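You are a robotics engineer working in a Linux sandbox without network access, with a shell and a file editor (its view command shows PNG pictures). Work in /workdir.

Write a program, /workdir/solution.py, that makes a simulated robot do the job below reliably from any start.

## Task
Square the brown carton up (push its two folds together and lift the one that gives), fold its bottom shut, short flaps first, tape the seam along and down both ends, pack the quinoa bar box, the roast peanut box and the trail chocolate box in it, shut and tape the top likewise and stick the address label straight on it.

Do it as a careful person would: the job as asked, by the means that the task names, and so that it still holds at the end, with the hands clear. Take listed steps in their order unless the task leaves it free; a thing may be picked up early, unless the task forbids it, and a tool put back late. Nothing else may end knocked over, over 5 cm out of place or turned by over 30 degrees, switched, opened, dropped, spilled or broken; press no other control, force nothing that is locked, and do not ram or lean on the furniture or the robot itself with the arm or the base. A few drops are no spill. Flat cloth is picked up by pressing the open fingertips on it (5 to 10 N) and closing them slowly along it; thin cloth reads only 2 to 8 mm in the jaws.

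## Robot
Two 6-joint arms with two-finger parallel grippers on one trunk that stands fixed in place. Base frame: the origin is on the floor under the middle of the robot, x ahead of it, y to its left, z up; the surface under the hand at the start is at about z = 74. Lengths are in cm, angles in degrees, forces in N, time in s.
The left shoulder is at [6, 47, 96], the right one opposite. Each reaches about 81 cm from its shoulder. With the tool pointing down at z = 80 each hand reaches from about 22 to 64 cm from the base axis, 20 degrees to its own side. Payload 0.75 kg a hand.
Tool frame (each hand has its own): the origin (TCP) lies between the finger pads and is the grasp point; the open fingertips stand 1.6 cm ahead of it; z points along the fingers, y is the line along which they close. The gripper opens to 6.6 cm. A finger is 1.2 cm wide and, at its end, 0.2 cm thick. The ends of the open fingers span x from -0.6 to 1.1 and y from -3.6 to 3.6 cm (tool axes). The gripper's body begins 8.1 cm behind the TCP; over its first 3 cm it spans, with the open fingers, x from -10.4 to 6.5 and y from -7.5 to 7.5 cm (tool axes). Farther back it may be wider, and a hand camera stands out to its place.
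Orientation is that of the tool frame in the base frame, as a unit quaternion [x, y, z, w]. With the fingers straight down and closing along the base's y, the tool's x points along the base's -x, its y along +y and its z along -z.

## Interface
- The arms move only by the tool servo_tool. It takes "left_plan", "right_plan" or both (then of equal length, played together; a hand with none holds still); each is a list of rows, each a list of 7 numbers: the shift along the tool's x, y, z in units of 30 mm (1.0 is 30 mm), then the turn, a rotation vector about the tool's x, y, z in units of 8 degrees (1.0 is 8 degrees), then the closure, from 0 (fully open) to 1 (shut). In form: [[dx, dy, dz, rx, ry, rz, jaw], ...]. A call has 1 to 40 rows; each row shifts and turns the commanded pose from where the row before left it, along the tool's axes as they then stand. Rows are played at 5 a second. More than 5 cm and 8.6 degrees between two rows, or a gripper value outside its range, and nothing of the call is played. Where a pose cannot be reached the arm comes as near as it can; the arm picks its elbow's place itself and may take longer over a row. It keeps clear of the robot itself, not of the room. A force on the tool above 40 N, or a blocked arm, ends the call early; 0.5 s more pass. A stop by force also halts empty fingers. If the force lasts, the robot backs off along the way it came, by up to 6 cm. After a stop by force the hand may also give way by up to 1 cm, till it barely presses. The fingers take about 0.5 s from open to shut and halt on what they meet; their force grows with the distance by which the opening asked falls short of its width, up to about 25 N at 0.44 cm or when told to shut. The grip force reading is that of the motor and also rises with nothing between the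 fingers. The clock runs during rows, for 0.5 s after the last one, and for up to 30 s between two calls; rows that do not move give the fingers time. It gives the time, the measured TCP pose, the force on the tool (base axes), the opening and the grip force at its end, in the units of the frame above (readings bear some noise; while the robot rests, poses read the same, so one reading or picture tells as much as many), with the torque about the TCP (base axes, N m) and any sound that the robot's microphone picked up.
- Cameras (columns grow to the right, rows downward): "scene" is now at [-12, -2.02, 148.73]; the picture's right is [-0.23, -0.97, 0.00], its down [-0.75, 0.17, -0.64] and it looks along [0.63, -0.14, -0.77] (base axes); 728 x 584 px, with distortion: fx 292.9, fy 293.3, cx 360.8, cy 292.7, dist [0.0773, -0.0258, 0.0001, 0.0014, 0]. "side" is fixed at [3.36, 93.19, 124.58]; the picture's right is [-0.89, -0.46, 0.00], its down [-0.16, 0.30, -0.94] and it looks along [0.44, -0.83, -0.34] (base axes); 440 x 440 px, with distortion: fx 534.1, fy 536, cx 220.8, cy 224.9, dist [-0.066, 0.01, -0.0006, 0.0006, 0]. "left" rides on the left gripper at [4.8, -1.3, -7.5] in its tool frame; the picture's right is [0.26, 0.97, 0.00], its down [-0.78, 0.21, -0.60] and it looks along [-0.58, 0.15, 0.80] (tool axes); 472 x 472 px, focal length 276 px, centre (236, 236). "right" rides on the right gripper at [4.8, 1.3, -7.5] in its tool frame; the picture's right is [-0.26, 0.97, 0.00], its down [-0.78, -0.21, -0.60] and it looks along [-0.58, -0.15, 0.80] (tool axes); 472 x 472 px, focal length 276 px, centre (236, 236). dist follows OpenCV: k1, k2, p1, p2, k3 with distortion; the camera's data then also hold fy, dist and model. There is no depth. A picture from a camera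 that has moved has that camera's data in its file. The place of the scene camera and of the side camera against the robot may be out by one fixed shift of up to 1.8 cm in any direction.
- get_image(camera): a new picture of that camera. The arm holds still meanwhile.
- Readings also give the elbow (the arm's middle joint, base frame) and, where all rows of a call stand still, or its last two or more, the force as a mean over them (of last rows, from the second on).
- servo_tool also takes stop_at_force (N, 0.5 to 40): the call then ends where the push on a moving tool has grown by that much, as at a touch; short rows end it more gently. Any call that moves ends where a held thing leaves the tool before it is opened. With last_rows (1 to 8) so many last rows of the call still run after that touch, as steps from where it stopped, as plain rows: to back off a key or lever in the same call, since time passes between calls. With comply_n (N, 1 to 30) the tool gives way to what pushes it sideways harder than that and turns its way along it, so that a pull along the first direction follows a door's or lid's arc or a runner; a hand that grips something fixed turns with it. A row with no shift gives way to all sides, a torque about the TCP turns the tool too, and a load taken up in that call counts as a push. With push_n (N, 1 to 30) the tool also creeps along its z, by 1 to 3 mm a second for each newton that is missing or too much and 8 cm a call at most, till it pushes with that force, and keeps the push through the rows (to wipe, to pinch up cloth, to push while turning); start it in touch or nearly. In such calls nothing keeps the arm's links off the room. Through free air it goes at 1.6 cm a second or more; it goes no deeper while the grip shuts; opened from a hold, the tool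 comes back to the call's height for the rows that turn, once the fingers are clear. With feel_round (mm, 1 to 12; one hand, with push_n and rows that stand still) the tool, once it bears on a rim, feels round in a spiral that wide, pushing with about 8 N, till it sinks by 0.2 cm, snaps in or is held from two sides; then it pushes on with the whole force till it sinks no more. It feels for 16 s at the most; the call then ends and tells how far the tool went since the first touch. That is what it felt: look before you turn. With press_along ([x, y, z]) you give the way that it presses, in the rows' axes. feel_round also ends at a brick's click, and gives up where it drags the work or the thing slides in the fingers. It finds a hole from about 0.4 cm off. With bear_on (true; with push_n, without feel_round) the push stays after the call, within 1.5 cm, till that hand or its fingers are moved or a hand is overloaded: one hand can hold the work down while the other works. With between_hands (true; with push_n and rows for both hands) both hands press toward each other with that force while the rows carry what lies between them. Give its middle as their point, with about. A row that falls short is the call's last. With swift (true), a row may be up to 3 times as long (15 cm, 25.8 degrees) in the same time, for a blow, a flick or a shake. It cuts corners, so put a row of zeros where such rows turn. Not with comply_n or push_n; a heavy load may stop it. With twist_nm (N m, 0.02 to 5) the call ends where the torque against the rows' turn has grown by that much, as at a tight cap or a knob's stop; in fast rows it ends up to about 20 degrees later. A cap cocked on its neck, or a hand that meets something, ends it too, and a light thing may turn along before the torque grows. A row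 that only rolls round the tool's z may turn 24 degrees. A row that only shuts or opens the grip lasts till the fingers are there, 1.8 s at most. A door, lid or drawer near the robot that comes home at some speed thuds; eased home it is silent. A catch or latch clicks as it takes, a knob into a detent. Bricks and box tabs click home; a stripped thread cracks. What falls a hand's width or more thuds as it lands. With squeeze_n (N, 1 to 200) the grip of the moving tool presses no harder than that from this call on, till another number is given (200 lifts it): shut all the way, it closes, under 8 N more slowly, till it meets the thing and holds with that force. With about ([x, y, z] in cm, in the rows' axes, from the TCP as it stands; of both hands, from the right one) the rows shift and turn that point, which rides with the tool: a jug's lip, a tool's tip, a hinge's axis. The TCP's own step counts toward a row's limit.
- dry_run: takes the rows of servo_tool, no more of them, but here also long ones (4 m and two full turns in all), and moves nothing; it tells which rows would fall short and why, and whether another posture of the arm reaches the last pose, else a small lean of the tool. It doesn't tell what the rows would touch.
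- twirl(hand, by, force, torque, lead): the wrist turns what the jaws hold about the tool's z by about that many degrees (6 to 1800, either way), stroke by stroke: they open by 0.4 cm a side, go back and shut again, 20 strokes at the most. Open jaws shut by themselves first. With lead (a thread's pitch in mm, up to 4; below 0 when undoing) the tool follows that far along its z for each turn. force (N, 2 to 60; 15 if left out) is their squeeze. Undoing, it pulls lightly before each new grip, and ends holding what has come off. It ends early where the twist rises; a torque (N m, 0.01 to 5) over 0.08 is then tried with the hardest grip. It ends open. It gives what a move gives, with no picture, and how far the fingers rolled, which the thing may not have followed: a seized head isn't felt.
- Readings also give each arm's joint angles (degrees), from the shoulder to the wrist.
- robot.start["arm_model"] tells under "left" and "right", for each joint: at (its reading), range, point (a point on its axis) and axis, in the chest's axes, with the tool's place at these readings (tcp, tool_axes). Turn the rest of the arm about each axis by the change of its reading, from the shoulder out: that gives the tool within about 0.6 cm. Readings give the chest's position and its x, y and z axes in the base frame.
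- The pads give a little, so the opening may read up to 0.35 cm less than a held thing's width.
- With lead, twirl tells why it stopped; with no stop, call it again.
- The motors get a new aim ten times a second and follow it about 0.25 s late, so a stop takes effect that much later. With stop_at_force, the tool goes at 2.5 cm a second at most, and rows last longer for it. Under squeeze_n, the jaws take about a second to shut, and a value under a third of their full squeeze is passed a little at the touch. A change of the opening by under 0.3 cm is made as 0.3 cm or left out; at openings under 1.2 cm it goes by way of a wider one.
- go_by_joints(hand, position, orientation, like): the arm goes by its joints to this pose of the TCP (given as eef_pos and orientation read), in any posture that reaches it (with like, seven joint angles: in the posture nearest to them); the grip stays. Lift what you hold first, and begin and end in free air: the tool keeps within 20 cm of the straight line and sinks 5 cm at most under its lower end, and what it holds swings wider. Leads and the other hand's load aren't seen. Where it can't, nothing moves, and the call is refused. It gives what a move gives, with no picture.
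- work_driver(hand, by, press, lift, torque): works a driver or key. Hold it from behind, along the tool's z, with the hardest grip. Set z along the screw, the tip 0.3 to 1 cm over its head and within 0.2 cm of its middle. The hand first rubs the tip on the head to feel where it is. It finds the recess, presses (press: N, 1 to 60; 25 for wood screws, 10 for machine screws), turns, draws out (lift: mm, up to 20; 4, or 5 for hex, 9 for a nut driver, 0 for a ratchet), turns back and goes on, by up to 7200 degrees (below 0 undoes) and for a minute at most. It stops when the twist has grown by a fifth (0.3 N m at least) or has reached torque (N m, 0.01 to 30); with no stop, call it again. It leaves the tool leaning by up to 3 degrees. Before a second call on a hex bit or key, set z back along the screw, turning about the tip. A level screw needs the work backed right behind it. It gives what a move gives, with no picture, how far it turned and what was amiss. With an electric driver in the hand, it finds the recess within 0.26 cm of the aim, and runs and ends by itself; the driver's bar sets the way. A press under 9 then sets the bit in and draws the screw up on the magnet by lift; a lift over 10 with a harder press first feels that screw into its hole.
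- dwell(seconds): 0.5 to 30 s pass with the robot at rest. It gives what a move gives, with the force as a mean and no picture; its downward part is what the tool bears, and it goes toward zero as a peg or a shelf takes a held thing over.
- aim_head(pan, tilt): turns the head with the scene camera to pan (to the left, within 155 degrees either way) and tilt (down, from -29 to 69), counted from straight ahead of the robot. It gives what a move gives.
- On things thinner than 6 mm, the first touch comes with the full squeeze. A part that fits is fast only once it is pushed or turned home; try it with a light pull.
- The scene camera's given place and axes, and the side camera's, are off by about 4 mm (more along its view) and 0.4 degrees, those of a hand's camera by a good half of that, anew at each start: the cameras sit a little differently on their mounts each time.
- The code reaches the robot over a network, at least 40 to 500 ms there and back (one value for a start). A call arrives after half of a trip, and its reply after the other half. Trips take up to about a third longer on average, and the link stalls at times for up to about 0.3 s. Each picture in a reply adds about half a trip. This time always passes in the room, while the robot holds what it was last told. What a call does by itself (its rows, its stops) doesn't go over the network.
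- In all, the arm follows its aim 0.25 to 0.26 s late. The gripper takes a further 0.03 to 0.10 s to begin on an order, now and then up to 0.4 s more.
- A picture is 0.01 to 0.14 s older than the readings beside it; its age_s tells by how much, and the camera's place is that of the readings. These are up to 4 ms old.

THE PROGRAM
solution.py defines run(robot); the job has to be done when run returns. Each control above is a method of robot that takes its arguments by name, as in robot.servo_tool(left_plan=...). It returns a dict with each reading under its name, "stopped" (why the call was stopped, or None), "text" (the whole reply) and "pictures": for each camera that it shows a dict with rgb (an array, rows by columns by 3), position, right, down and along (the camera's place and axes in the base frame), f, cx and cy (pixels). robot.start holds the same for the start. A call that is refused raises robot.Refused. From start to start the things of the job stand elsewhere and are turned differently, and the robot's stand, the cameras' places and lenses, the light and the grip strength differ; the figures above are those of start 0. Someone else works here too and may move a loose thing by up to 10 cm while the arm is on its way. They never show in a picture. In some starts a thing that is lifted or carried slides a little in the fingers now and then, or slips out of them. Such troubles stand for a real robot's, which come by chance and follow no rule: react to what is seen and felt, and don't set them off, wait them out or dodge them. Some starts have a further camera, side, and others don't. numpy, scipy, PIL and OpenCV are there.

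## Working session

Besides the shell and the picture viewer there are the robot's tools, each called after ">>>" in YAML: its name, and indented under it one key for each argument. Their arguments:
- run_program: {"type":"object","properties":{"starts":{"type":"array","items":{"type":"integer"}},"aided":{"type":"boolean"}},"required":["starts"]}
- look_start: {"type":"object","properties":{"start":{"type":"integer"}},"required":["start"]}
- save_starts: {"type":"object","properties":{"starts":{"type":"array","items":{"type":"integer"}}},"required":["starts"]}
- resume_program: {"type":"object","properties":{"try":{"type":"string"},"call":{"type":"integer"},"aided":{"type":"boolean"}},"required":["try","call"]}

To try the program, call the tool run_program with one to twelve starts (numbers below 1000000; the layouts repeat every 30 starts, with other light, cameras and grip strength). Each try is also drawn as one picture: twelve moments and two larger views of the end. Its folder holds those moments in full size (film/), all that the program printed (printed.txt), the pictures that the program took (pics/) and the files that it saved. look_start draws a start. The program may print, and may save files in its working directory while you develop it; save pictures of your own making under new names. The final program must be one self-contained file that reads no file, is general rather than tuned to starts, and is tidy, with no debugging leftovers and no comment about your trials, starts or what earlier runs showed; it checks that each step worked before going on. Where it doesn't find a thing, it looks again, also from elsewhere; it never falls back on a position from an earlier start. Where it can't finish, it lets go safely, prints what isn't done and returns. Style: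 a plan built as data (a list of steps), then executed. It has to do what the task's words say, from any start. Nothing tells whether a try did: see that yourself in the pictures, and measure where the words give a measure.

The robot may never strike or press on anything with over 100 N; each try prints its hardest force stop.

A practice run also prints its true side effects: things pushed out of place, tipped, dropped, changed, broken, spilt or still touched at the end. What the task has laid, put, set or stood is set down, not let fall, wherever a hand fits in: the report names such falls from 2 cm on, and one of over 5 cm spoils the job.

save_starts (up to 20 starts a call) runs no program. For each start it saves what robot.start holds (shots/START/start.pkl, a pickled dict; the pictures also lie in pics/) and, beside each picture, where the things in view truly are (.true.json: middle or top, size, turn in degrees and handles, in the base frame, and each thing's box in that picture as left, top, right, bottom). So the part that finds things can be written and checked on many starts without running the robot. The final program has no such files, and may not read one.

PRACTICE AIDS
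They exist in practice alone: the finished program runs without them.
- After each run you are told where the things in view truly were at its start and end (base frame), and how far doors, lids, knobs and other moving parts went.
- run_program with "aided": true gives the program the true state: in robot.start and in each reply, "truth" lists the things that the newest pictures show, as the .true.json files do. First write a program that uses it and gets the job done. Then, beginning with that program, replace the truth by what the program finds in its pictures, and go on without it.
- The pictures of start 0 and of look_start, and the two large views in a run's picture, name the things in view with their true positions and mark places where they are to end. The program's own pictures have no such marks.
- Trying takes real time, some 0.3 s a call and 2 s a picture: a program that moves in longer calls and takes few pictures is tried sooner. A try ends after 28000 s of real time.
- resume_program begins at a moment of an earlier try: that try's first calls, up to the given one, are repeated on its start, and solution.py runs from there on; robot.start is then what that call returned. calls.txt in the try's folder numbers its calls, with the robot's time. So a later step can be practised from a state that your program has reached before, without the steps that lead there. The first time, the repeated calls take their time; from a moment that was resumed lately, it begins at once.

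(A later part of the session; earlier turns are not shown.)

>>> run_program:
  starts: [60,61,63,65,66,67,72,73,78,79,85,86]
  aided: true

```text
start 60: the program ran to its end; ended at 1532 s after 570 calls; force stops 0; side effects: none; picture: runs/106_start60/film.png
truly, at the start (base frame, cm): quinoa bar box middle [35.8, -8.7, 75.9], turned -24.0 degrees; brown carton inside top [39.3, -29.9, 81.8], turned -99.0 degrees; roast peanut box middle [36.1, 1.1, 76.0], turned 1.0 degrees; trail chocolate box middle [47.6, -3.7, 75.5], turned -84.0 degrees; address label middle [59.8, -2.3, 81.5], turned -124.0 degrees; brown carton back wall middle [41.4, -45.4, 75.1], turned to 178.0 degrees (shut 90.0, open 0.0); brown carton right wall middle [40.9, -48.9, 74.4], turned to 2.0 degrees (shut 90.0, open 0.0); brown carton back bottom flap middle [32.7, -44.0, 75.1], turned to 0.0 degrees (shut 90.0, open 0.0); brown carton right bottom flap middle [32.5, -47.5, 74.4], turned to -0.0 degrees (shut 90.0, open 0.0); brown carton back top flap middle [50.2, -46.7, 75.1], turned to 0.0 degrees (shut 90.0, open 0.0); brown carton right top flap middle [49.3, -50.2, 74.4], turned to -0.0 degrees (shut 90.0, open 0.0); brown carton front bottom flap middle [35.0, -29.2, 74.2], turned to 0.0 degrees (shut 90.0, open 0.0); brown carton left wall middle [44.3, -27.1, 74.8], turned to 2.0 degrees (shut 90.0, open 0.0); brown carton front top flap middle [52.5, -31.9, 74.2], turned to 0.0 degrees (shut 90.0, open 0.0); brown carton left bottom flap middle [35.9, -25.8, 74.8], turned to 0.0 degrees (shut 90.0, open 0.0); brown carton left top flap middle [52.7, -28.4, 74.8], turned to 0.0 degrees (shut 90.0, open 0.0)
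truly, at the end (base frame, cm): quinoa bar box middle [35.5, -16.9, 76.6], turned -45.0 degrees; brown carton inside top [37.7, -14.3, 74.8], turned -44.0 degrees; roast peanut box middle [39.9, -12.3, 76.7], turned -44.0 degrees; trail chocolate box middle [36.3, -16.1, 80.1], turned -135.0 degrees; address label middle [39.2, -12.2, 84.5], turned -134.0 degrees; red tape gun middle [53.1, -70.7, 76.9], turned -12.0 degrees
truly, parts that move: brown carton back wall turns from 90 (shut) to 0 (open) degrees: 178 at the start, 45 to 178 on the way, 91.6 at the end; brown carton right wall turns from 90 (shut) to 0 (open) degrees: 2 at the start, 2 to 135 on the way, 88.4 at the end; brown carton back bottom flap turns from 90 (shut) to 0 (open) degrees: 0 at the start, -20.9 to 90.5 on the way, 90 at the end; brown carton right bottom flap turns from 90 (shut) to 0 (open) degrees: -0 at the start, -0 to 151.2 on the way, 89.7 at the end; brown carton back top flap turns from 90 (shut) to 0 (open) degrees: 0 at the start, -70.5 to 90.4 on the way, 90.3 at the end; brown carton right top flap turns from 90 (shut) to 0 (open) degrees: -0 at the start, -0 to 151.6 on the way, 91.8 at the end; brown carton front bottom flap turns from 90 (shut) to 0 (open) degrees: 0 at the start, -19.7 to 90.4 on the way, 90 at the end; brown carton left wall turns from 90 (shut) to 0 (open) degrees: 2 at the start, 2 to 135 on the way, 88.4 at the end
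#317 14 turn_over TROUBLE the carton has not turned
end at call 570 26 stick_label

start 61: the program ran to its end; ended at 1827 s after 700 calls; force stops 0; side effects: none; picture: runs/106_start61/film.png
truly, at the start (base frame, cm): quinoa bar box middle [40.4, -8.8, 75.9], turned -3.0 degrees; brown carton inside top [46.5, -31.1, 81.8], turned -96.0 degrees; roast peanut box middle [41.1, 1.8, 76.0], turned 18.0 degrees; trail chocolate box middle [50.7, -6.0, 75.5], turned -93.0 degrees; address label middle [60.7, -4.8, 81.5], turned -82.0 degrees; brown carton back bottom flap middle [40.5, -45.5, 75.1], turned to 0.0 degrees (shut 90.0, open 0.0); brown carton front bottom flap middle [42.1, -30.6, 74.2], turned to 0.0 degrees (shut 90.0, open 0.0); brown carton left bottom flap middle [42.8, -27.1, 74.8], turned to 0.0 degrees (shut 90.0, open 0.0); brown carton right bottom flap middle [40.5, -49.0, 74.4], turned to -0.0 degrees (shut 90.0, open 0.0); brown carton back wall middle [49.3, -46.4, 75.1], turned to 178.0 degrees (shut 90.0, open 0.0); brown carton left wall middle [51.3, -28.1, 74.8], turned to 2.0 degrees (shut 90.0, open 0.0); brown carton right wall middle [48.9, -50.0, 74.4], turned to 2.0 degrees (shut 90.0, open 0.0); brown carton back top flap middle [58.1, -47.4, 75.1], turned to 0.0 degrees (shut 90.0, open 0.0); brown carton left top flap middle [59.7, -29.0, 74.8], turned to 0.0 degrees (shut 90.0, open 0.0); brown carton front top flap middle [59.7, -32.5, 74.2], turned to 0.0 degrees (shut 90.0, open 0.0); brown carton right top flap middle [57.4, -50.8, 74.4], turned to -0.0 degrees (shut 90.0, open 0.0)
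truly, at the end (base frame, cm): quinoa bar box middle [39.4, -15.1, 76.6], turned -42.0 degrees; brown carton inside top [41.6, -12.6, 74.8], turned -43.0 degrees; roast peanut box middle [43.8, -10.5, 76.5], turned -41.0 degrees; trail chocolate box middle [40.9, -13.5, 80.1], turned -133.0 degrees; address label middle [43.6, -10.4, 84.5], turned -132.0 degrees; red tape gun middle [60.3, -69.7, 76.9], turned 14.0 degrees
truly, parts that move: brown carton back bottom flap turns from 90 (shut) to 0 (open) degrees: 0 at the start, -21.1 to 90.4 on the way, 90 at the end; brown carton front bottom flap turns from 90 (shut) to 0 (open) degrees: 0 at the start, -18.8 to 90.5 on the way, 90 at the end; brown carton left bottom flap turns from 90 (shut) to 0 (open) degrees: 0 at the start, 0 to 151.3 on the way, 89.7 at the end; brown carton right bottom flap turns from 90 (shut) to 0 (open) degrees: -0 at the start, -0 to 151.5 on the way, 89.7 at the end; brown carton back wall turns from 90 (shut) to 0 (open) degrees: 178 at the start, 45 to 178 on the way, 92.2 at the end; brown carton left wall turns from 90 (shut) to 0 (open) degrees: 2 at the start, 2 to 135 on the way, 87.8 at the end; brown carton right wall turns from 90 (shut) to 0 (open) degrees: 2 at the start, 2 to 135 on the way, 87.8 at the end; brown carton back top flap turns from 90 (shut) to 0 (open) degrees: 0 at the start, -70.5 to 90.4 on the way, 90.2 at the end
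#331 13 check_tape TROUBLE the tape has gaps
#594 25 check_tape TROUBLE the move was stopped: stopped in row 7 (right hand): the held thing left the tool; the commanded pose is now the measured one
#612 25 check_tape TROUBLE the move was stopped: stopped in row 9 (right hand): the held thing left the tool; the commanded pose is now the measured one
end at call 700 26 stick_label

start 63: the program ran to its end; ended at 736 s after 289 calls; force stops 0; side effects: none; picture: runs/106_start63/film.png
truly, at the start (base frame, cm): brown carton middle [51.4, -16.3, 74.2], turned -88.0 degrees; quinoa bar box middle [41.2, 2.2, 75.9], turned -38.0 degrees; brown carton inside top [46.9, -16.4, 81.8], turned -88.0 degrees; roast peanut box middle [41.7, 12.8, 76.0], turned -13.0 degrees; trail chocolate box middle [53.0, 5.4, 75.5], turned -83.0 degrees; address label middle [62.7, 4.5, 81.5], turned -84.0 degrees; brown carton front bottom flap middle [42.5, -16.5, 74.2], turned to 0.0 degrees (shut 90.0, open 0.0); brown carton back bottom flap middle [43.0, -31.5, 75.1], turned to 0.0 degrees (shut 90.0, open 0.0); brown carton left bottom flap middle [42.8, -13.0, 74.8], turned to 0.0 degrees (shut 90.0, open 0.0); brown carton right bottom flap middle [43.5, -35.0, 74.4], turned to -0.0 degrees (shut 90.0, open 0.0); brown carton back wall middle [51.9, -31.2, 75.1], turned to 178.0 degrees (shut 90.0, open 0.0); brown carton left wall middle [51.3, -12.8, 74.8], turned to 2.0 degrees (shut 90.0, open 0.0); brown carton front top flap middle [60.3, -16.0, 74.2], turned to 0.0 degrees (shut 90.0, open 0.0); brown carton left top flap middle [59.8, -12.5, 74.8], turned to 0.0 degrees (shut 90.0, open 0.0); brown carton back top flap middle [60.7,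 -31.0, 75.1], turned to 0.0 degrees (shut 90.0, open 0.0); label feeder middle [65.3, 4.8, 77.7], turned -84.0 degrees
truly, at the end (base frame, cm): brown carton middle [46.8, -5.5, 86.6], turned 140.0 degrees; quinoa bar box middle [46.9, 30.5, 75.9], turned -89.0 degrees; brown carton inside top [41.8, -11.4, 91.1], turned 140.0 degrees; roast peanut box middle [37.1, 31.4, 76.0], turned -89.0 degrees; trail chocolate box middle [55.9, 29.9, 75.5], turned -90.0 degrees; address label middle [62.7, 4.5, 81.5], turned -84.0 degrees
truly, parts that move: brown carton front bottom flap turns from 90 (shut) to 0 (open) degrees: 0 at the start, -21.8 to 90.4 on the way, 53.3 at the end; brown carton back bottom flap turns from 90 (shut) to 0 (open) degrees: 0 at the start, -20.8 to 90.4 on the way, 53.3 at the end; brown carton left bottom flap turns from 90 (shut) to 0 (open) degrees: 0 at the start, 0 to 151.6 on the way, 91.8 at the end; brown carton right bottom flap turns from 90 (shut) to 0 (open) degrees: -0 at the start, -0 to 151 on the way, 91.3 at the end; brown carton back wall turns from 90 (shut) to 0 (open) degrees: 178 at the start, 45 to 178 on the way, 92.6 at the end; brown carton left wall turns from 90 (shut) to 0 (open) degrees: 2 at the start, 2 to 135 on the way, 87.4 at the end; brown carton front top flap turns from 90 (shut) to 0 (open) degrees: 0 at the start, -0.9 to 3 on the way, -0.3 at the end; brown carton left top flap turns from 90 (shut) to 0 (open) degrees: 0 at the start, 0 to 0 on the way, 0 at the end
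#234 13 check_tape TROUBLE the move was stopped: stopped in row 6 (right hand): the held thing left the tool; the commanded pose is now the measured one
#253 13 check_tape TROUBLE the move was stopped: stopped in row 18 (right hand): the held thing left the tool; the commanded pose is now the measured one
#268 13 check_tape TROUBLE the tape gun was not found
#283 13 check_tape TROUBLE the tape gun was not found
GAVE UP tape the bottom the tape gun was not found
end at call 289 13 check_tape

start 65: the program ran to its end; ended at 1651 s after 557 calls; force stops 0; side effects: none; picture: runs/106_start65/film.png
truly, at the start (base frame, cm): brown carton middle [47.0, -28.6, 74.2], turned -92.0 degrees; quinoa bar box middle [37.6, -9.6, 75.9], turned 20.0 degrees; brown carton inside top [42.5, -28.5, 81.8], turned -92.0 degrees; roast peanut box middle [38.0, 3.4, 76.0], turned 20.0 degrees; trail chocolate box middle [46.8, -5.0, 75.5], turned -90.0 degrees; address label middle [56.0, -6.2, 81.5], turned -85.0 degrees; brown carton back wall middle [46.5, -43.6, 75.1], turned to 178.0 degrees (shut 90.0, open 0.0); brown carton back bottom flap middle [37.6, -43.3, 75.1], turned to 0.0 degrees (shut 90.0, open 0.0); brown carton right wall middle [46.3, -47.1, 74.4], turned to 2.0 degrees (shut 90.0, open 0.0); brown carton back top flap middle [55.3, -43.9, 75.1], turned to 0.0 degrees (shut 90.0, open 0.0); brown carton right bottom flap middle [37.8, -46.8, 74.4], turned to -0.0 degrees (shut 90.0, open 0.0); brown carton left wall middle [47.1, -25.1, 74.8], turned to 2.0 degrees (shut 90.0, open 0.0); brown carton front bottom flap middle [38.1, -28.3, 74.2], turned to 0.0 degrees (shut 90.0, open 0.0); brown carton left bottom flap middle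 [38.6, -24.8, 74.8], turned to 0.0 degrees (shut 90.0, open 0.0); brown carton right top flap middle [54.8, -47.4, 74.4], turned to -0.0 degrees (shut 90.0, open 0.0); brown carton front top flap middle [55.9, -28.9, 74.2], turned to 0.0 degrees (shut 90.0, open 0.0)
truly, at the end (base frame, cm): quinoa bar box middle [34.4, -16.4, 76.6], turned -40.0 degrees; brown carton inside top [36.8, -13.7, 74.8], turned -39.0 degrees; roast peanut box middle [38.6, -11.7, 76.5], turned -37.0 degrees; trail chocolate box middle [36.3, -14.9, 80.1], turned -129.0 degrees; address label middle [38.6, -11.7, 84.5], turned -129.0 degrees; red tape gun middle [56.8, -68.7, 76.9], turned -7.0 degrees
truly, parts that move: brown carton back wall turns from 90 (shut) to 0 (open) degrees: 178 at the start, 45 to 178 on the way, 92.1 at the end; brown carton back bottom flap turns from 90 (shut) to 0 (open) degrees: 0 at the start, -21.4 to 90.4 on the way, 90 at the end; brown carton right wall turns from 90 (shut) to 0 (open) degrees: 2 at the start, 2 to 135 on the way, 87.9 at the end; brown carton back top flap turns from 90 (shut) to 0 (open) degrees: 0 at the start, -70 to 90.5 on the way, 90.3 at the end; brown carton right bottom flap turns from 90 (shut) to 0 (open) degrees: -0 at the start, -0 to 151.2 on the way, 89.7 at the end; brown carton left wall turns from 90 (shut) to 0 (open) degrees: 2 at the start, 2 to 135 on the way, 87.9 at the end; brown carton front bottom flap turns from 90 (shut) to 0 (open) degrees: 0 at the start, -20.3 to 90.4 on the way, 90 at the end; brown carton left bottom flap turns from 90 (shut) to 0 (open) degrees: 0 at the start, 0 to 151.6 on the way, 89.7 at the end
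end at call 557 26 stick_label

start 66: the program ran to its end; ended at 1459 s after 556 calls; force stops 0; side effects: none; picture: runs/106_start66/film.png
truly, at the start (base frame, cm): brown carton middle [43.2, -24.4, 74.2], turned -100.0 degrees; quinoa bar box middle [37.7, -6.4, 75.9], turned 12.0 degrees; brown carton inside top [38.8, -23.6, 81.8], turned -100.0 degrees; roast peanut box middle [38.4, 2.3, 76.0], turned 4.0 degrees; trail chocolate box middle [48.2, -4.1, 75.5], turned -84.0 degrees; address label middle [59.4, -0.7, 81.5], turned -120.0 degrees; brown carton left bottom flap middle [35.4, -19.4, 74.8], turned to 0.0 degrees (shut 90.0, open 0.0); brown carton left wall middle [43.8, -20.9, 74.8], turned to 2.0 degrees (shut 90.0, open 0.0); brown carton front bottom flap middle [34.4, -22.8, 74.2], turned to 0.0 degrees (shut 90.0, open 0.0); brown carton back wall middle [40.5, -39.1, 75.1], turned to 178.0 degrees (shut 90.0, open 0.0); brown carton back bottom flap middle [31.7, -37.5, 75.1], turned to 0.0 degrees (shut 90.0, open 0.0); label feeder middle [61.7, -2.0, 77.7], turned -120.0 degrees; brown carton left top flap middle [52.2, -22.4, 74.8], turned to 0.0 degrees (shut 90.0, open 0.0); brown carton front top flap middle [51.9, -26.0, 74.2], turned to 0.0 degrees (shut 90.0, open 0.0); brown carton back top flap middle [49.2, -40.7, 75.1], turned to 0.0 degrees (shut 90.0, open 0.0)
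truly, at the end (base frame, cm): quinoa bar box middle [35.9, -16.4, 76.6], turned -44.0 degrees; brown carton inside top [38.0, -13.9, 74.8], turned -43.0 degrees; roast peanut box middle [40.0, -11.5, 76.5], turned -42.0 degrees; trail chocolate box middle [37.4, -15.1, 80.1], turned -134.0 degrees; address label middle [40.3, -11.8, 84.5], turned -133.0 degrees; red tape gun middle [54.2, -67.4, 76.9], turned 10.0 degrees
truly, parts that move: brown carton left bottom flap turns from 90 (shut) to 0 (open) degrees: 0 at the start, 0 to 151.8 on the way, 89.7 at the end; brown carton left wall turns from 90 (shut) to 0 (open) degrees: 2 at the start, 2 to 135 on the way, 87.4 at the end; brown carton front bottom flap turns from 90 (shut) to 0 (open) degrees: 0 at the start, -19.6 to 90.4 on the way, 90 at the end; brown carton back wall turns from 90 (shut) to 0 (open) degrees: 178 at the start, 45 to 178 on the way, 92.6 at the end; brown carton back bottom flap turns from 90 (shut) to 0 (open) degrees: 0 at the start, -22.5 to 90.4 on the way, 90 at the end; brown carton left top flap turns from 90 (shut) to 0 (open) degrees: 0 at the start, 0 to 150.8 on the way, 91.1 at the end; brown carton front top flap turns from 90 (shut) to 0 (open) degrees: 0 at the start, -54.9 to 90.4 on the way, 90.3 at the end; brown carton back top flap turns from 90 (shut) to 0 (open) degrees: 0 at the start, -70.4 to 90.4 on the way, 90.2 at the end
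end at call 556 26 stick_label

start 67: the program ran to its end; ended at 1630 s after 550 calls; force stops 0; side effects: none; picture: runs/106_start67/film.png
truly, at the start (base frame, cm): brown carton middle [48.3, -17.0, 74.2], turned -77.0 degrees; quinoa bar box middle [39.9, 2.4, 75.9], turned -1.0 degrees; brown carton inside top [43.9, -18.0, 81.8], turned -77.0 degrees; roast peanut box middle [40.9, 11.2, 76.0], turned 28.0 degrees; trail chocolate box middle [53.7, 6.4, 75.5], turned -91.0 degrees; address label middle [65.1, 8.6, 81.5], turned -127.0 degrees; brown carton left bottom flap middle [39.2, -15.5, 74.8], turned to 0.0 degrees (shut 90.0, open 0.0); brown carton front bottom flap middle [39.6, -19.0, 74.2], turned to 0.0 degrees (shut 90.0, open 0.0); brown carton left wall middle [47.5, -13.6, 74.8], turned to 2.0 degrees (shut 90.0, open 0.0); brown carton back bottom flap middle [42.9, -33.6, 75.1], turned to 0.0 degrees (shut 90.0, open 0.0); brown carton back wall middle [51.5, -31.7, 75.1], turned to 178.0 degrees (shut 90.0, open 0.0); brown carton right bottom flap middle [44.0, -36.9, 74.4], turned to -0.0 degrees (shut 90.0, open 0.0); brown carton left top flap middle [55.8, -11.7, 74.8], turned to 0.0 degrees (shut 90.0, open 0.0); brown carton right wall middle [52.3, -35.1, 74.4], turned to 2.0 degrees (shut 90.0, open 0.0); brown carton front top flap middle [56.9, -15.1, 74.2], turned to 0.0 degrees (shut 90.0, open 0.0); brown carton back top flap middle [60.2, -29.7, 75.1], turned to 0.0 degrees (shut 90.0, open 0.0)
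truly, at the end (base frame, cm): quinoa bar box middle [39.7, -15.0, 76.6], turned -44.0 degrees; brown carton inside top [42.0, -12.4, 74.8], turned -44.0 degrees; roast peanut box middle [44.1, -10.7, 76.7], turned -42.0 degrees; trail chocolate box middle [41.3, -13.5, 80.2], turned -134.0 degrees; address label middle [44.1, -10.3, 84.5], turned -133.0 degrees; red tape gun middle [56.1, -48.7, 76.9], turned 15.0 degrees
truly, parts that move: brown carton left bottom flap turns from 90 (shut) to 0 (open) degrees: 0 at the start, 0 to 151.8 on the way, 89.7 at the end; brown carton front bottom flap turns from 90 (shut) to 0 (open) degrees: 0 at the start, -20 to 90.4 on the way, 90 at the end; brown carton left wall turns from 90 (shut) to 0 (open) degrees: 2 at the start, 2 to 135 on the way, 87.5 at the end; brown carton back bottom flap turns from 90 (shut) to 0 (open) degrees: 0 at the start, -19.8 to 90.4 on the way, 90 at the end; brown carton back wall turns from 90 (shut) to 0 (open) degrees: 178 at the start, 45 to 178 on the way, 92.5 at the end; brown carton right bottom flap turns from 90 (shut) to 0 (open) degrees: -0 at the start, -0 to 151.4 on the way, 89.7 at the end; brown carton left top flap turns from 90 (shut) to 0 (open) degrees: 0 at the start, 0 to 151.2 on the way, 91.4 at the end; brown carton right wall turns from 90 (shut) to 0 (open) degrees: 2 at the start, 2 to 135 on the way, 87.5 at the end
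end at call 550 26 stick_label

start 72: the program ran to its end; ended at 775 s after 290 calls; force stops 0; side effects: none; picture: runs/106_start72/film.png
truly, at the start (base frame, cm): brown carton middle [46.9, -16.9, 74.2], turned -71.0 degrees; quinoa bar box middle [42.8, 3.5, 75.9], turned 1.0 degrees; brown carton inside top [42.7, -18.3, 81.8], turned -71.0 degrees; roast peanut box middle [41.4, 11.0, 76.0], turned 5.0 degrees; trail chocolate box middle [54.2, 5.3, 75.5], turned -76.0 degrees; address label middle [64.1, 6.0, 81.5], turned -82.0 degrees; brown carton left bottom flap middle [37.8, -16.3, 74.8], turned to 0.0 degrees (shut 90.0, open 0.0); brown carton front bottom flap middle [38.5, -19.7, 74.2], turned to 0.0 degrees (shut 90.0, open 0.0); brown carton left wall middle [45.8, -13.5, 74.8], turned to 2.0 degrees (shut 90.0, open 0.0); brown carton back bottom flap middle [43.4, -33.9, 75.1], turned to 0.0 degrees (shut 90.0, open 0.0); brown carton back wall middle [51.8, -31.1, 75.1], turned to 178.0 degrees (shut 90.0, open 0.0); brown carton right bottom flap middle [44.9, -37.1, 74.4], turned to -0.0 degrees (shut 90.0, open 0.0); brown carton left top flap middle [53.9, -10.8, 74.8], turned to 0.0 degrees (shut 90.0, open 0.0); brown carton right wall middle [52.9, -34.4, 74.4], turned to 2.0 degrees (shut 90.0, open 0.0); brown carton front top flap middle [55.4, -14.0, 74.2], turned to 0.0 degrees (shut 90.0, open 0.0); brown carton back top flap middle [60.2, -28.2, 75.1], turned to 0.0 degrees (shut 90.0, open 0.0)
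truly, at the end (base frame, cm): brown carton middle [44.9, -8.8, 86.6], turned 128.0 degrees; quinoa bar box middle [46.5, 30.6, 75.9], turned -90.0 degrees; brown carton inside top [38.9, -13.6, 91.1], turned 128.0 degrees; roast peanut box middle [37.2, 31.3, 76.0], turned -90.0 degrees; trail chocolate box middle [56.2, 29.9, 75.5], turned -90.0 degrees; address label middle [64.1, 6.0, 81.5], turned -82.0 degrees; red tape gun middle [62.4, -60.2, 76.9], turned -2.0 degrees
truly, parts that move: brown carton left bottom flap turns from 90 (shut) to 0 (open) degrees: 0 at the start, 0 to 151.1 on the way, 90.8 at the end; brown carton front bottom flap turns from 90 (shut) to 0 (open) degrees: 0 at the start, -21.7 to 35.4 on the way, 9.6 at the end; brown carton left wall turns from 90 (shut) to 0 (open) degrees: 2 at the start, 2 to 135 on the way, 90.6 at the end; brown carton back bottom flap turns from 90 (shut) to 0 (open) degrees: 0 at the start, -21 to 90.3 on the way, 53.4 at the end; brown carton back wall turns from 90 (shut) to 0 (open) degrees: 178 at the start, 45 to 178 on the way, 89.4 at the end; brown carton right bottom flap turns from 90 (shut) to 0 (open) degrees: -0 at the start, -0 to 150.9 on the way, 90.6 at the end; brown carton left top flap turns from 90 (shut) to 0 (open) degrees: 0 at the start, 0 to 0 on the way, -0 at the end; brown carton right wall turns from 90 (shut) to 0 (open) degrees: 2 at the start, 2 to 135 on the way, 90.6 at the end
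#223 12 fold_long TROUBLE a flap has sprung back
#241 12 fold_long TROUBLE a flap is stuck
#269 12 fold_long TROUBLE a flap is stuck
#284 12 fold_long TROUBLE the carton did not come along
GAVE UP fold the bottom's long flaps the carton did not come along
end at call 290 12 fold_long

start 73: the program ran to its end; ended at 672 s after 232 calls; force stops 0; side effects: none; picture: runs/106_start73/film.png
truly, at the start (base frame, cm): quinoa bar box middle [42.0, -6.9, 75.9], turned -5.0 degrees; brown carton inside top [47.3, -31.1, 81.8], turned -115.0 degrees; roast peanut box middle [40.8, 2.9, 76.0], turned 5.0 degrees; trail chocolate box middle [52.7, -3.8, 75.5], turned -94.0 degrees; address label middle [60.9, -5.0, 81.5], turned -89.0 degrees; brown carton back bottom flap middle [36.9, -42.8, 75.1], turned to 0.0 degrees (shut 90.0, open 0.0); brown carton right bottom flap middle [35.8, -46.2, 74.4], turned to -0.0 degrees (shut 90.0, open 0.0); brown carton front bottom flap middle [43.3, -29.2, 74.2], turned to 0.0 degrees (shut 90.0, open 0.0); brown carton left bottom flap middle [45.2, -26.2, 74.8], turned to 0.0 degrees (shut 90.0, open 0.0); brown carton back wall middle [45.0, -46.6, 75.1], turned to 178.0 degrees (shut 90.0, open 0.0); brown carton left wall middle [52.8, -29.8, 74.8], turned to 2.0 degrees (shut 90.0, open 0.0); brown carton back top flap middle [53.0, -50.4, 75.1], turned to 0.0 degrees (shut 90.0, open 0.0); brown carton front top flap middle [59.4, -36.8, 74.2], turned to 0.0 degrees (shut 90.0, open 0.0); brown carton left top flap middle [60.5, -33.5, 74.8], turned to 0.0 degrees (shut 90.0, open 0.0)
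truly, at the end (base frame, cm): quinoa bar box middle [42.0, -6.9, 75.9], turned -5.0 degrees; brown carton inside top [47.3, -31.1, 81.8], turned -115.0 degrees; roast peanut box middle [37.4, 20.9, 76.0], turned -89.0 degrees; trail chocolate box middle [52.7, -3.8, 75.5], turned -94.0 degrees; address label middle [60.9, -5.0, 81.5], turned -89.0 degrees; brown carton right bottom flap middle [35.8, -46.2, 74.4], turned to -0.0 degrees (shut 90.0, open 0.0); brown carton right wall middle [43.5, -49.8, 74.4], turned to 2.0 degrees (shut 90.0, open 0.0); brown carton back bottom flap middle [36.9, -42.8, 75.1], turned to 0.0 degrees (shut 90.0, open 0.0); brown carton back wall middle [45.0, -46.6, 75.1], turned to 178.0 degrees (shut 90.0, open 0.0); brown carton right top flap middle [51.2, -53.4, 74.4], turned to -0.0 degrees (shut 90.0, open 0.0); brown carton back top flap middle [53.0, -50.4, 75.1], turned to 0.0 degrees (shut 90.0, open 0.0)
truly, parts that move: brown carton back bottom flap turns from 90 (shut) to 0 (open) degrees: 0 at the start, 0 to 0 on the way, 0 at the end; brown carton right bottom flap turns from 90 (shut) to 0 (open) degrees: -0 at the start, -0 to -0 on the way, -0 at the end; brown carton front bottom flap turns from 90 (shut) to 0 (open) degrees: 0 at the start, 0 to 0 on the way, 0 at the end; brown carton left bottom flap turns from 90 (shut) to 0 (open) degrees: 0 at the start, 0 to 0 on the way, 0 at the end; brown carton back wall turns from 90 (shut) to 0 (open) degrees: 178 at the start, 178 to 178 on the way, 178 at the end; brown carton left wall turns from 90 (shut) to 0 (open) degrees: 2 at the start, 2 to 2 on the way, 2 at the end; brown carton back top flap turns from 90 (shut) to 0 (open) degrees: 0 at the start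, 0 to 0 on the way, 0 at the end; brown carton front top flap turns from 90 (shut) to 0 (open) degrees: 0 at the start, 0 to 0 on the way, 0 at the end
#39 1 take_stock TROUBLE the address label was not found
#100 3 set_aside TROUBLE the quinoa bar box could not be picked up
#142 3 set_aside TROUBLE the quinoa bar box could not be picked up
#184 3 set_aside TROUBLE the quinoa bar box could not be picked up
#226 3 set_aside TROUBLE the quinoa bar box could not be picked up
GAVE UP move the quinoa bar box out of the way the quinoa bar box could not be picked up
end at call 232 3 set_aside

start 78: the program ran to its end; ended at 1508 s after 549 calls; force stops 0; side effects: none; picture: runs/106_start78/film.png
truly, at the start (base frame, cm): quinoa bar box middle [34.8, -1.3, 75.9], turned -4.0 degrees; brown carton inside top [41.7, -18.8, 81.8], turned -94.0 degrees; roast peanut box middle [38.5, 5.7, 76.0], turned 1.0 degrees; trail chocolate box middle [49.2, 2.1, 75.5], turned -84.0 degrees; address label middle [57.3, 0.7, 81.5], turned -93.0 degrees; brown carton back bottom flap middle [36.3, -33.5, 75.1], turned to 0.0 degrees (shut 90.0, open 0.0); brown carton front bottom flap middle [37.3, -18.5, 74.2], turned to 0.0 degrees (shut 90.0, open 0.0); brown carton back wall middle [45.1, -34.1, 75.1], turned to 178.0 degrees (shut 90.0, open 0.0); brown carton left bottom flap middle [37.9, -15.1, 74.8], turned to 0.0 degrees (shut 90.0, open 0.0); brown carton left wall middle [46.4, -15.7, 74.8], turned to 2.0 degrees (shut 90.0, open 0.0); brown carton back top flap middle [54.0, -34.7, 75.1], turned to 0.0 degrees (shut 90.0, open 0.0); brown carton front top flap middle [55.0, -19.8, 74.2], turned to 0.0 degrees (shut 90.0, open 0.0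); brown carton left top flap middle [54.9, -16.3, 74.8], turned to 0.0 degrees (shut 90.0, open 0.0); label feeder middle [59.9, 0.5, 77.7], turned -93.0 degrees
truly, at the end (base frame, cm): brown carton middle [42.5, -9.7, 79.2], turned -44.0 degrees; quinoa bar box middle [35.2, -17.8, 76.6], turned -44.0 degrees; brown carton inside top [37.2, -15.2, 74.8], turned -44.0 degrees; roast peanut box middle [39.2, -13.7, 76.5], turned -46.0 degrees; trail chocolate box middle [36.5, -16.6, 80.1], turned -134.0 degrees; address label middle [39.4, -13.1, 84.5], turned -134.0 degrees; red tape gun middle [48.5, -59.0, 76.9], turned 22.0 degrees
truly, parts that move: brown carton back bottom flap turns from 90 (shut) to 0 (open) degrees: 0 at the start, -21.9 to 90.4 on the way, 90 at the end; brown carton front bottom flap turns from 90 (shut) to 0 (open) degrees: 0 at the start, -19.2 to 90.4 on the way, 90 at the end; brown carton back wall turns from 90 (shut) to 0 (open) degrees: 178 at the start, 45 to 178 on the way, 91.9 at the end; brown carton left bottom flap turns from 90 (shut) to 0 (open) degrees: 0 at the start, 0 to 151.6 on the way, 89.7 at the end; brown carton left wall turns from 90 (shut) to 0 (open) degrees: 2 at the start, 2 to 135 on the way, 88.1 at the end; brown carton back top flap turns from 90 (shut) to 0 (open) degrees: 0 at the start, -70.9 to 90.4 on the way, 90.2 at the end; brown carton front top flap turns from 90 (shut) to 0 (open) degrees: 0 at the start, -56.1 to 90.5 on the way, 90.4 at the end; brown carton left top flap turns from 90 (shut) to 0 (open) degrees: 0 at the start, 0 to 151.7 on the way, 92.3 at the end
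end at call 549 26 stick_label

start 79: the program ran to its end; ended at 1586 s after 581 calls; force stops 0; side effects: none; picture: runs/106_start79/film.png
truly, at the start (base frame, cm): quinoa bar box middle [35.0, -13.4, 75.9], turned 7.0 degrees; brown carton inside top [38.9, -30.9, 81.8], turned -91.0 degrees; roast peanut box middle [36.0, -2.2, 76.0], turned -18.0 degrees; trail chocolate box middle [46.5, -10.0, 75.5], turned -94.0 degrees; address label middle [57.6, -8.5, 81.5], turned -70.0 degrees; brown carton back bottom flap middle [34.1, -45.8, 75.1], turned to 0.0 degrees (shut 90.0, open 0.0); brown carton back wall middle [43.0, -46.0, 75.1], turned to 178.0 degrees (shut 90.0, open 0.0); brown carton back top flap middle [51.9, -46.2, 75.1], turned to 0.0 degrees (shut 90.0, open 0.0); brown carton front bottom flap middle [34.4, -30.8, 74.2], turned to 0.0 degrees (shut 90.0, open 0.0); brown carton left bottom flap middle [34.9, -27.3, 74.8], turned to 0.0 degrees (shut 90.0, open 0.0); brown carton left wall middle [43.4, -27.5, 74.8], turned to 2.0 degrees (shut 90.0, open 0.0); brown carton front top flap middle [52.2, -31.2, 74.2], turned to 0.0 degrees (shut 90.0, open 0.0); brown carton left top flap middle [51.9, -27.7, 74.8], turned to 0.0 degrees (shut 90.0, open 0.0); red tape gun middle [56.4, -72.3, 76.9], turned 3.0 degrees; leaflet middle [78.2, -41.6, 87.3], turned -93.0 degrees
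truly, at the end (base frame, cm): brown carton middle [38.4, -8.9, 79.2], turned -31.0 degrees; quinoa bar box middle [32.7, -18.3, 76.6], turned -32.0 degrees; brown carton inside top [34.4, -15.4, 74.8], turned -31.0 degrees; roast peanut box middle [35.9, -13.2, 76.7], turned -29.0 degrees; trail chocolate box middle [34.0, -16.8, 80.1], turned -121.0 degrees; address label middle [36.2, -12.9, 84.5], turned -121.0 degrees; red tape gun middle [57.1, -72.6, 76.9], turned 2.0 degrees
truly, parts that move: brown carton back bottom flap turns from 90 (shut) to 0 (open) degrees: 0 at the start, -18.3 to 90.4 on the way, 90 at the end; brown carton back wall turns from 90 (shut) to 0 (open) degrees: 178 at the start, 45 to 178 on the way, 92.5 at the end; brown carton back top flap turns from 90 (shut) to 0 (open) degrees: 0 at the start, -69.5 to 90.4 on the way, 90.2 at the end; brown carton front bottom flap turns from 90 (shut) to 0 (open) degrees: 0 at the start, -18.8 to 90.4 on the way, 90 at the end; brown carton left bottom flap turns from 90 (shut) to 0 (open) degrees: 0 at the start, 0 to 151.7 on the way, 89.7 at the end; brown carton left wall turns from 90 (shut) to 0 (open) degrees: 2 at the start, 2 to 135 on the way, 87.5 at the end; brown carton front top flap turns from 90 (shut) to 0 (open) degrees: 0 at the start, -55.4 to 90.4 on the way, 90.3 at the end; brown carton left top flap turns from 90 (shut) to 0 (open) degrees: 0 at the start, 0 to 151.2 on the way, 91.5 at the end
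end at call 581 26 stick_label

start 85: the program ran to its end; ended at 1506 s after 553 calls; force stops 0; side effects: none; picture: runs/106_start85/film.png
truly, at the start (base frame, cm): brown carton middle [51.5, -17.5, 74.2], turned -90.0 degrees; quinoa bar box middle [41.5, 2.0, 75.9], turned 0.0 degrees; brown carton inside top [47.0, -17.5, 81.8], turned -90.0 degrees; roast peanut box middle [42.5, 12.0, 76.0], turned 0.0 degrees; trail chocolate box middle [52.5, 6.0, 75.5], turned -90.0 degrees; address label middle [62.9, 6.0, 81.5], turned -90.0 degrees; brown carton front bottom flap middle [42.6, -17.5, 74.2], turned to 0.0 degrees (shut 90.0, open 0.0); brown carton left bottom flap middle [43.0, -14.0, 74.8], turned to 0.0 degrees (shut 90.0, open 0.0); brown carton back bottom flap middle [42.6, -32.5, 75.1], turned to 0.0 degrees (shut 90.0, open 0.0); brown carton left wall middle [51.5, -14.0, 74.8], turned to 2.0 degrees (shut 90.0, open 0.0); brown carton right bottom flap middle [43.0, -36.0, 74.4], turned to -0.0 degrees (shut 90.0, open 0.0); brown carton back wall middle [51.5, -32.5, 75.1], turned to 178.0 degrees (shut 90.0, open 0.0); brown carton right wall middle [51.5, -36.0, 74.4], turned to 2.0 degrees (shut 90.0, open 0.0); brown carton left top flap middle [60.0, -14.0, 74.8], turned to 0.0 degrees (shut 90.0, open 0.0); brown carton front top flap middle [60.4, -17.5, 74.2], turned to 0.0 degrees (shut 90.0, open 0.0); brown carton back top flap middle [60.4, -32.5, 75.1], turned to 0.0 degrees (shut 90.0, open 0.0)
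truly, at the end (base frame, cm): quinoa bar box middle [39.9, -14.2, 76.6], turned -43.0 degrees; brown carton inside top [42.1, -11.7, 74.8], turned -45.0 degrees; roast peanut box middle [45.6, -11.1, 76.6], turned -42.0 degrees; trail chocolate box middle [41.4, -12.6, 80.1], turned -131.0 degrees; address label middle [44.5, -9.4, 84.5], turned -136.0 degrees; red tape gun middle [55.0, -55.0, 76.9], turned 11.0 degrees
truly, parts that move: brown carton front bottom flap turns from 90 (shut) to 0 (open) degrees: 0 at the start, -19.1 to 90.4 on the way, 90 at the end; brown carton left bottom flap turns from 90 (shut) to 0 (open) degrees: 0 at the start, 0 to 152.3 on the way, 89.7 at the end; brown carton back bottom flap turns from 90 (shut) to 0 (open) degrees: 0 at the start, -18.4 to 90.4 on the way, 90 at the end; brown carton left wall turns from 90 (shut) to 0 (open) degrees: 2 at the start, 2 to 135 on the way, 91.1 at the end; brown carton right bottom flap turns from 90 (shut) to 0 (open) degrees: -0 at the start, -0 to 151.9 on the way, 89.7 at the end; brown carton back wall turns from 90 (shut) to 0 (open) degrees: 178 at the start, 45 to 178 on the way, 88.9 at the end; brown carton right wall turns from 90 (shut) to 0 (open) degrees: 2 at the start, 2 to 135 on the way, 91.1 at the end; brown carton left top flap turns from 90 (shut) to 0 (open) degrees: 0 at the start, 0 to 151.8 on the way, 91.8 at the end
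end at call 553 26 stick_label

start 86: the program ran to its end; ended at 1532 s after 581 calls; force stops 0; side effects: roast peanut box was let fall 2 cm into its place; picture: runs/106_start86/film.png
truly, at the start (base frame, cm): brown carton middle [51.5, -17.5, 74.2], turned -90.0 degrees; quinoa bar box middle [41.5, 2.0, 75.9], turned 0.0 degrees; brown carton inside top [47.0, -17.5, 81.8], turned -90.0 degrees; roast peanut box middle [42.5, 12.0, 76.0], turned 0.0 degrees; trail chocolate box middle [52.5, 6.0, 75.5], turned -90.0 degrees; address label middle [62.9, 6.0, 81.5], turned -90.0 degrees; brown carton back bottom flap middle [42.6, -32.5, 75.1], turned to 0.0 degrees (shut 90.0, open 0.0); brown carton front bottom flap middle [42.6, -17.5, 74.2], turned to 0.0 degrees (shut 90.0, open 0.0); brown carton right bottom flap middle [43.0, -36.0, 74.4], turned to -0.0 degrees (shut 90.0, open 0.0); brown carton left bottom flap middle [43.0, -14.0, 74.8], turned to 0.0 degrees (shut 90.0, open 0.0); brown carton back wall middle [51.5, -32.5, 75.1], turned to 178.0 degrees (shut 90.0, open 0.0); brown carton right wall middle [51.5, -36.0, 74.4], turned to 2.0 degrees (shut 90.0, open 0.0); brown carton left wall middle [51.5, -14.0, 74.8], turned to 2.0 degrees (shut 90.0, open 0.0); brown carton back top flap middle [60.4, -32.5, 75.1], turned to 0.0 degrees (shut 90.0, open 0.0); brown carton right top flap middle [60.0, -36.0, 74.4], turned to -0.0 degrees (shut 90.0, open 0.0); brown carton front top flap middle [60.4, -17.5, 74.2], turned to 0.0 degrees (shut 90.0, open 0.0)
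truly, at the end (base frame, cm): quinoa bar box middle [39.8, -14.9, 76.6], turned -46.0 degrees; brown carton inside top [41.8, -12.5, 74.8], turned -44.0 degrees; roast peanut box middle [43.8, -11.0, 76.5], turned -45.0 degrees; trail chocolate box middle [41.0, -13.7, 80.1], turned -133.0 degrees; address label middle [43.6, -10.5, 84.5], turned -133.0 degrees; red tape gun middle [55.9, -55.8, 76.9], turned 10.0 degrees
truly, parts that move: brown carton back bottom flap turns from 90 (shut) to 0 (open) degrees: 0 at the start, -20 to 90.4 on the way, 90 at the end; brown carton front bottom flap turns from 90 (shut) to 0 (open) degrees: 0 at the start, -20.5 to 90.5 on the way, 90 at the end; brown carton right bottom flap turns from 90 (shut) to 0 (open) degrees: -0 at the start, -0 to 151.2 on the way, 89.7 at the end; brown carton left bottom flap turns from 90 (shut) to 0 (open) degrees: 0 at the start, 0 to 151.7 on the way, 89.7 at the end; brown carton back wall turns from 90 (shut) to 0 (open) degrees: 178 at the start, 45 to 178 on the way, 91.9 at the end; brown carton right wall turns from 90 (shut) to 0 (open) degrees: 2 at the start, 2 to 135 on the way, 88.1 at the end; brown carton left wall turns from 90 (shut) to 0 (open) degrees: 2 at the start, 2 to 135 on the way, 88.1 at the end; brown carton back top flap turns from 90 (shut) to 0 (open) degrees: 0 at the start, -69.7 to 90.4 on the way, 90.2 at the end
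#74 4 set_aside TROUBLE the move was stopped: stopped in row 5 (left hand): the held thing left the tool; the commanded pose is now the measured one
#368 18 pack TROUBLE the move was stopped: stopped in row 4 (left hand): the held thing left the tool; the commanded pose is now the measured one
end at call 581 26 stick_label
```

```bash
cd /workdir && wc -l src/*.py && cat src/80_plan.py && ls runs/106_start63 | head -80
```

```text
   132 src/10_geo.py
   160 src/20_arm.py
   100 src/30_cal.py
   133 src/35_room.py
    65 src/37_poses.py
   262 src/40_see.py
   866 src/50_job.py
   126 src/60_tape.py
    65 src/80_plan.py
    70 src/dev_post.py
    21 src/dev_pre.py
  2000 total


# ---------------------------------------------------------------- the plan

def closing(end):
    """The steps that shut and tape the carton's upper end."""
    to_fold, to_tape = (Job.swing, "folding", 91, 2.5), (Job.swing, "taping", 138)
    return [
        (f"fold the {end}'s right short flap", [(Job.splay, 2), to_fold, (Job.fold_short, "right", 3.0)]),
        (f"fold the {end}'s left short flap", [(Job.splay, 2), to_fold, (Job.fold_short, "left", -0.8)]),
        (f"press the {end}'s short flaps down", [to_fold, (Job.set_short,)]),
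        (f"turn the carton for taping the {end}", [(*to_tape, 2.0)]),
        (f"fold the {end}'s long flaps", [(Job.free_long,), (*to_tape, 2.8), (Job.fold_long,)]),
        (f"tape the {end}", [(*to_tape, 2.8), (Job.lay_gun_ready,), (Job.tape,), (Job.check_tape,)]),
    ]


def plan():
    """The steps: what each achieves, and its actions.  An action checks its result, and a step that fails is begun again."""
    quinoa, peanut, chocolate = "quinoa bar box", "roast peanut box", "trail chocolate box"
    to_pack = (Job.swing, "packing", 174, 2.5)
    return [
        ("line up the cameras with the arms", [(Job.calibrate,)]),
        ("find the things", [(Job.take_stock,)]),
        *[(f"move the {name} out of the way", [(Job.set_aside, name, ahead, inset)])
          for name, ahead, inset in ((peanut, 5, 4.3), (quinoa, 14.5, 5), (chocolate, 24, 6))],
        ("square the carton up", [(Job.draw_flat,), (Job.open_flat,), (Job.square_up,)]),
        ("stand it bottom up", [(Job.stand_up,)]),
        ("splay the bottom's long flaps", [(Job.splay,)]),
        *closing("bottom"),
        ("turn the carton over", [(Job.turn_over,)]),
        ("spread the top flaps", [to_pack, (Job.bend, (-58, -33), (-72, -41))]),
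        *[(f"pack the {name}", [to_pack, (Job.pack, name, *place)])
          for name, *place in ((quinoa, 4.0, 0.7, 180, 13), (peanut, -2.4, 0.7, 180, -9), (chocolate, 1.4, 4.6, 90, 0))],
        ("raise the top flaps", [to_pack, (Job.bend, (6, -10), (10, -10))]),
        *closing("top"),
        ("stick the address label on", [(Job.stick_label,)]),
    ]


def carry_out(job, actions):
    """Try a step up to four times; gives None once it has worked, else the last trouble."""
    troubles, last = (Trouble, job.robot.Refused), None
    for job.attempt in range(4):
        try:
            for action, *arguments in actions:
                action(job, *arguments)
            return None
        except troubles as trouble:
            last = trouble
        for _ in range(3):
            with suppress(*troubles):
                job.retreat()
                break
    return last


def run(robot):
    job, steps = Job(robot), plan()
    for number, (_, actions) in enumerate(steps):
        trouble = carry_out(job, actions)
        if trouble is not None:
            print(f"Stopped because {trouble}.  Not done: {'; '.join(what for what, _ in steps[number:])}.")
            return
    print("The carton is packed, taped and labelled.")
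003s.png
005l.png
006r.png
008l.png
009r.png
011l.png
012r.png
014l.png
015r.png
017l.png
018r.png
020l.png
021r.png
023l.png
024r.png
026l.png
027r.png
029s.png
030s.png
031s.png
032s.png
033s.png
034s.png
035s.png
036s.png
038l.png
047s.png
048s.png
050l.png
059s.png
060s.png
066s.png
068l.png
077s.png
078s.png
088s.png
089s.png
094shold.png
099s.png
103shold.png
107shold.png
111s.png
112s.png
121s.png
126shold.png
132s.png
140s.png
152shold.png
156s.png
168shold.png
172s.png
184shold.png
188s.png
196s.png
219shold.png
223s.png
224s.png
227s.png
228s.png
230r.png
235strouble.png
242s.png
243s.png
246s.png
247s.png
249r.png
254strouble.png
260s.png
261s.png
262s.png
264l.png
267r.png
269strouble.png
275s.png
276s.png
277s.png
279l.png
282r.png
284strouble.png
calls.txt
```

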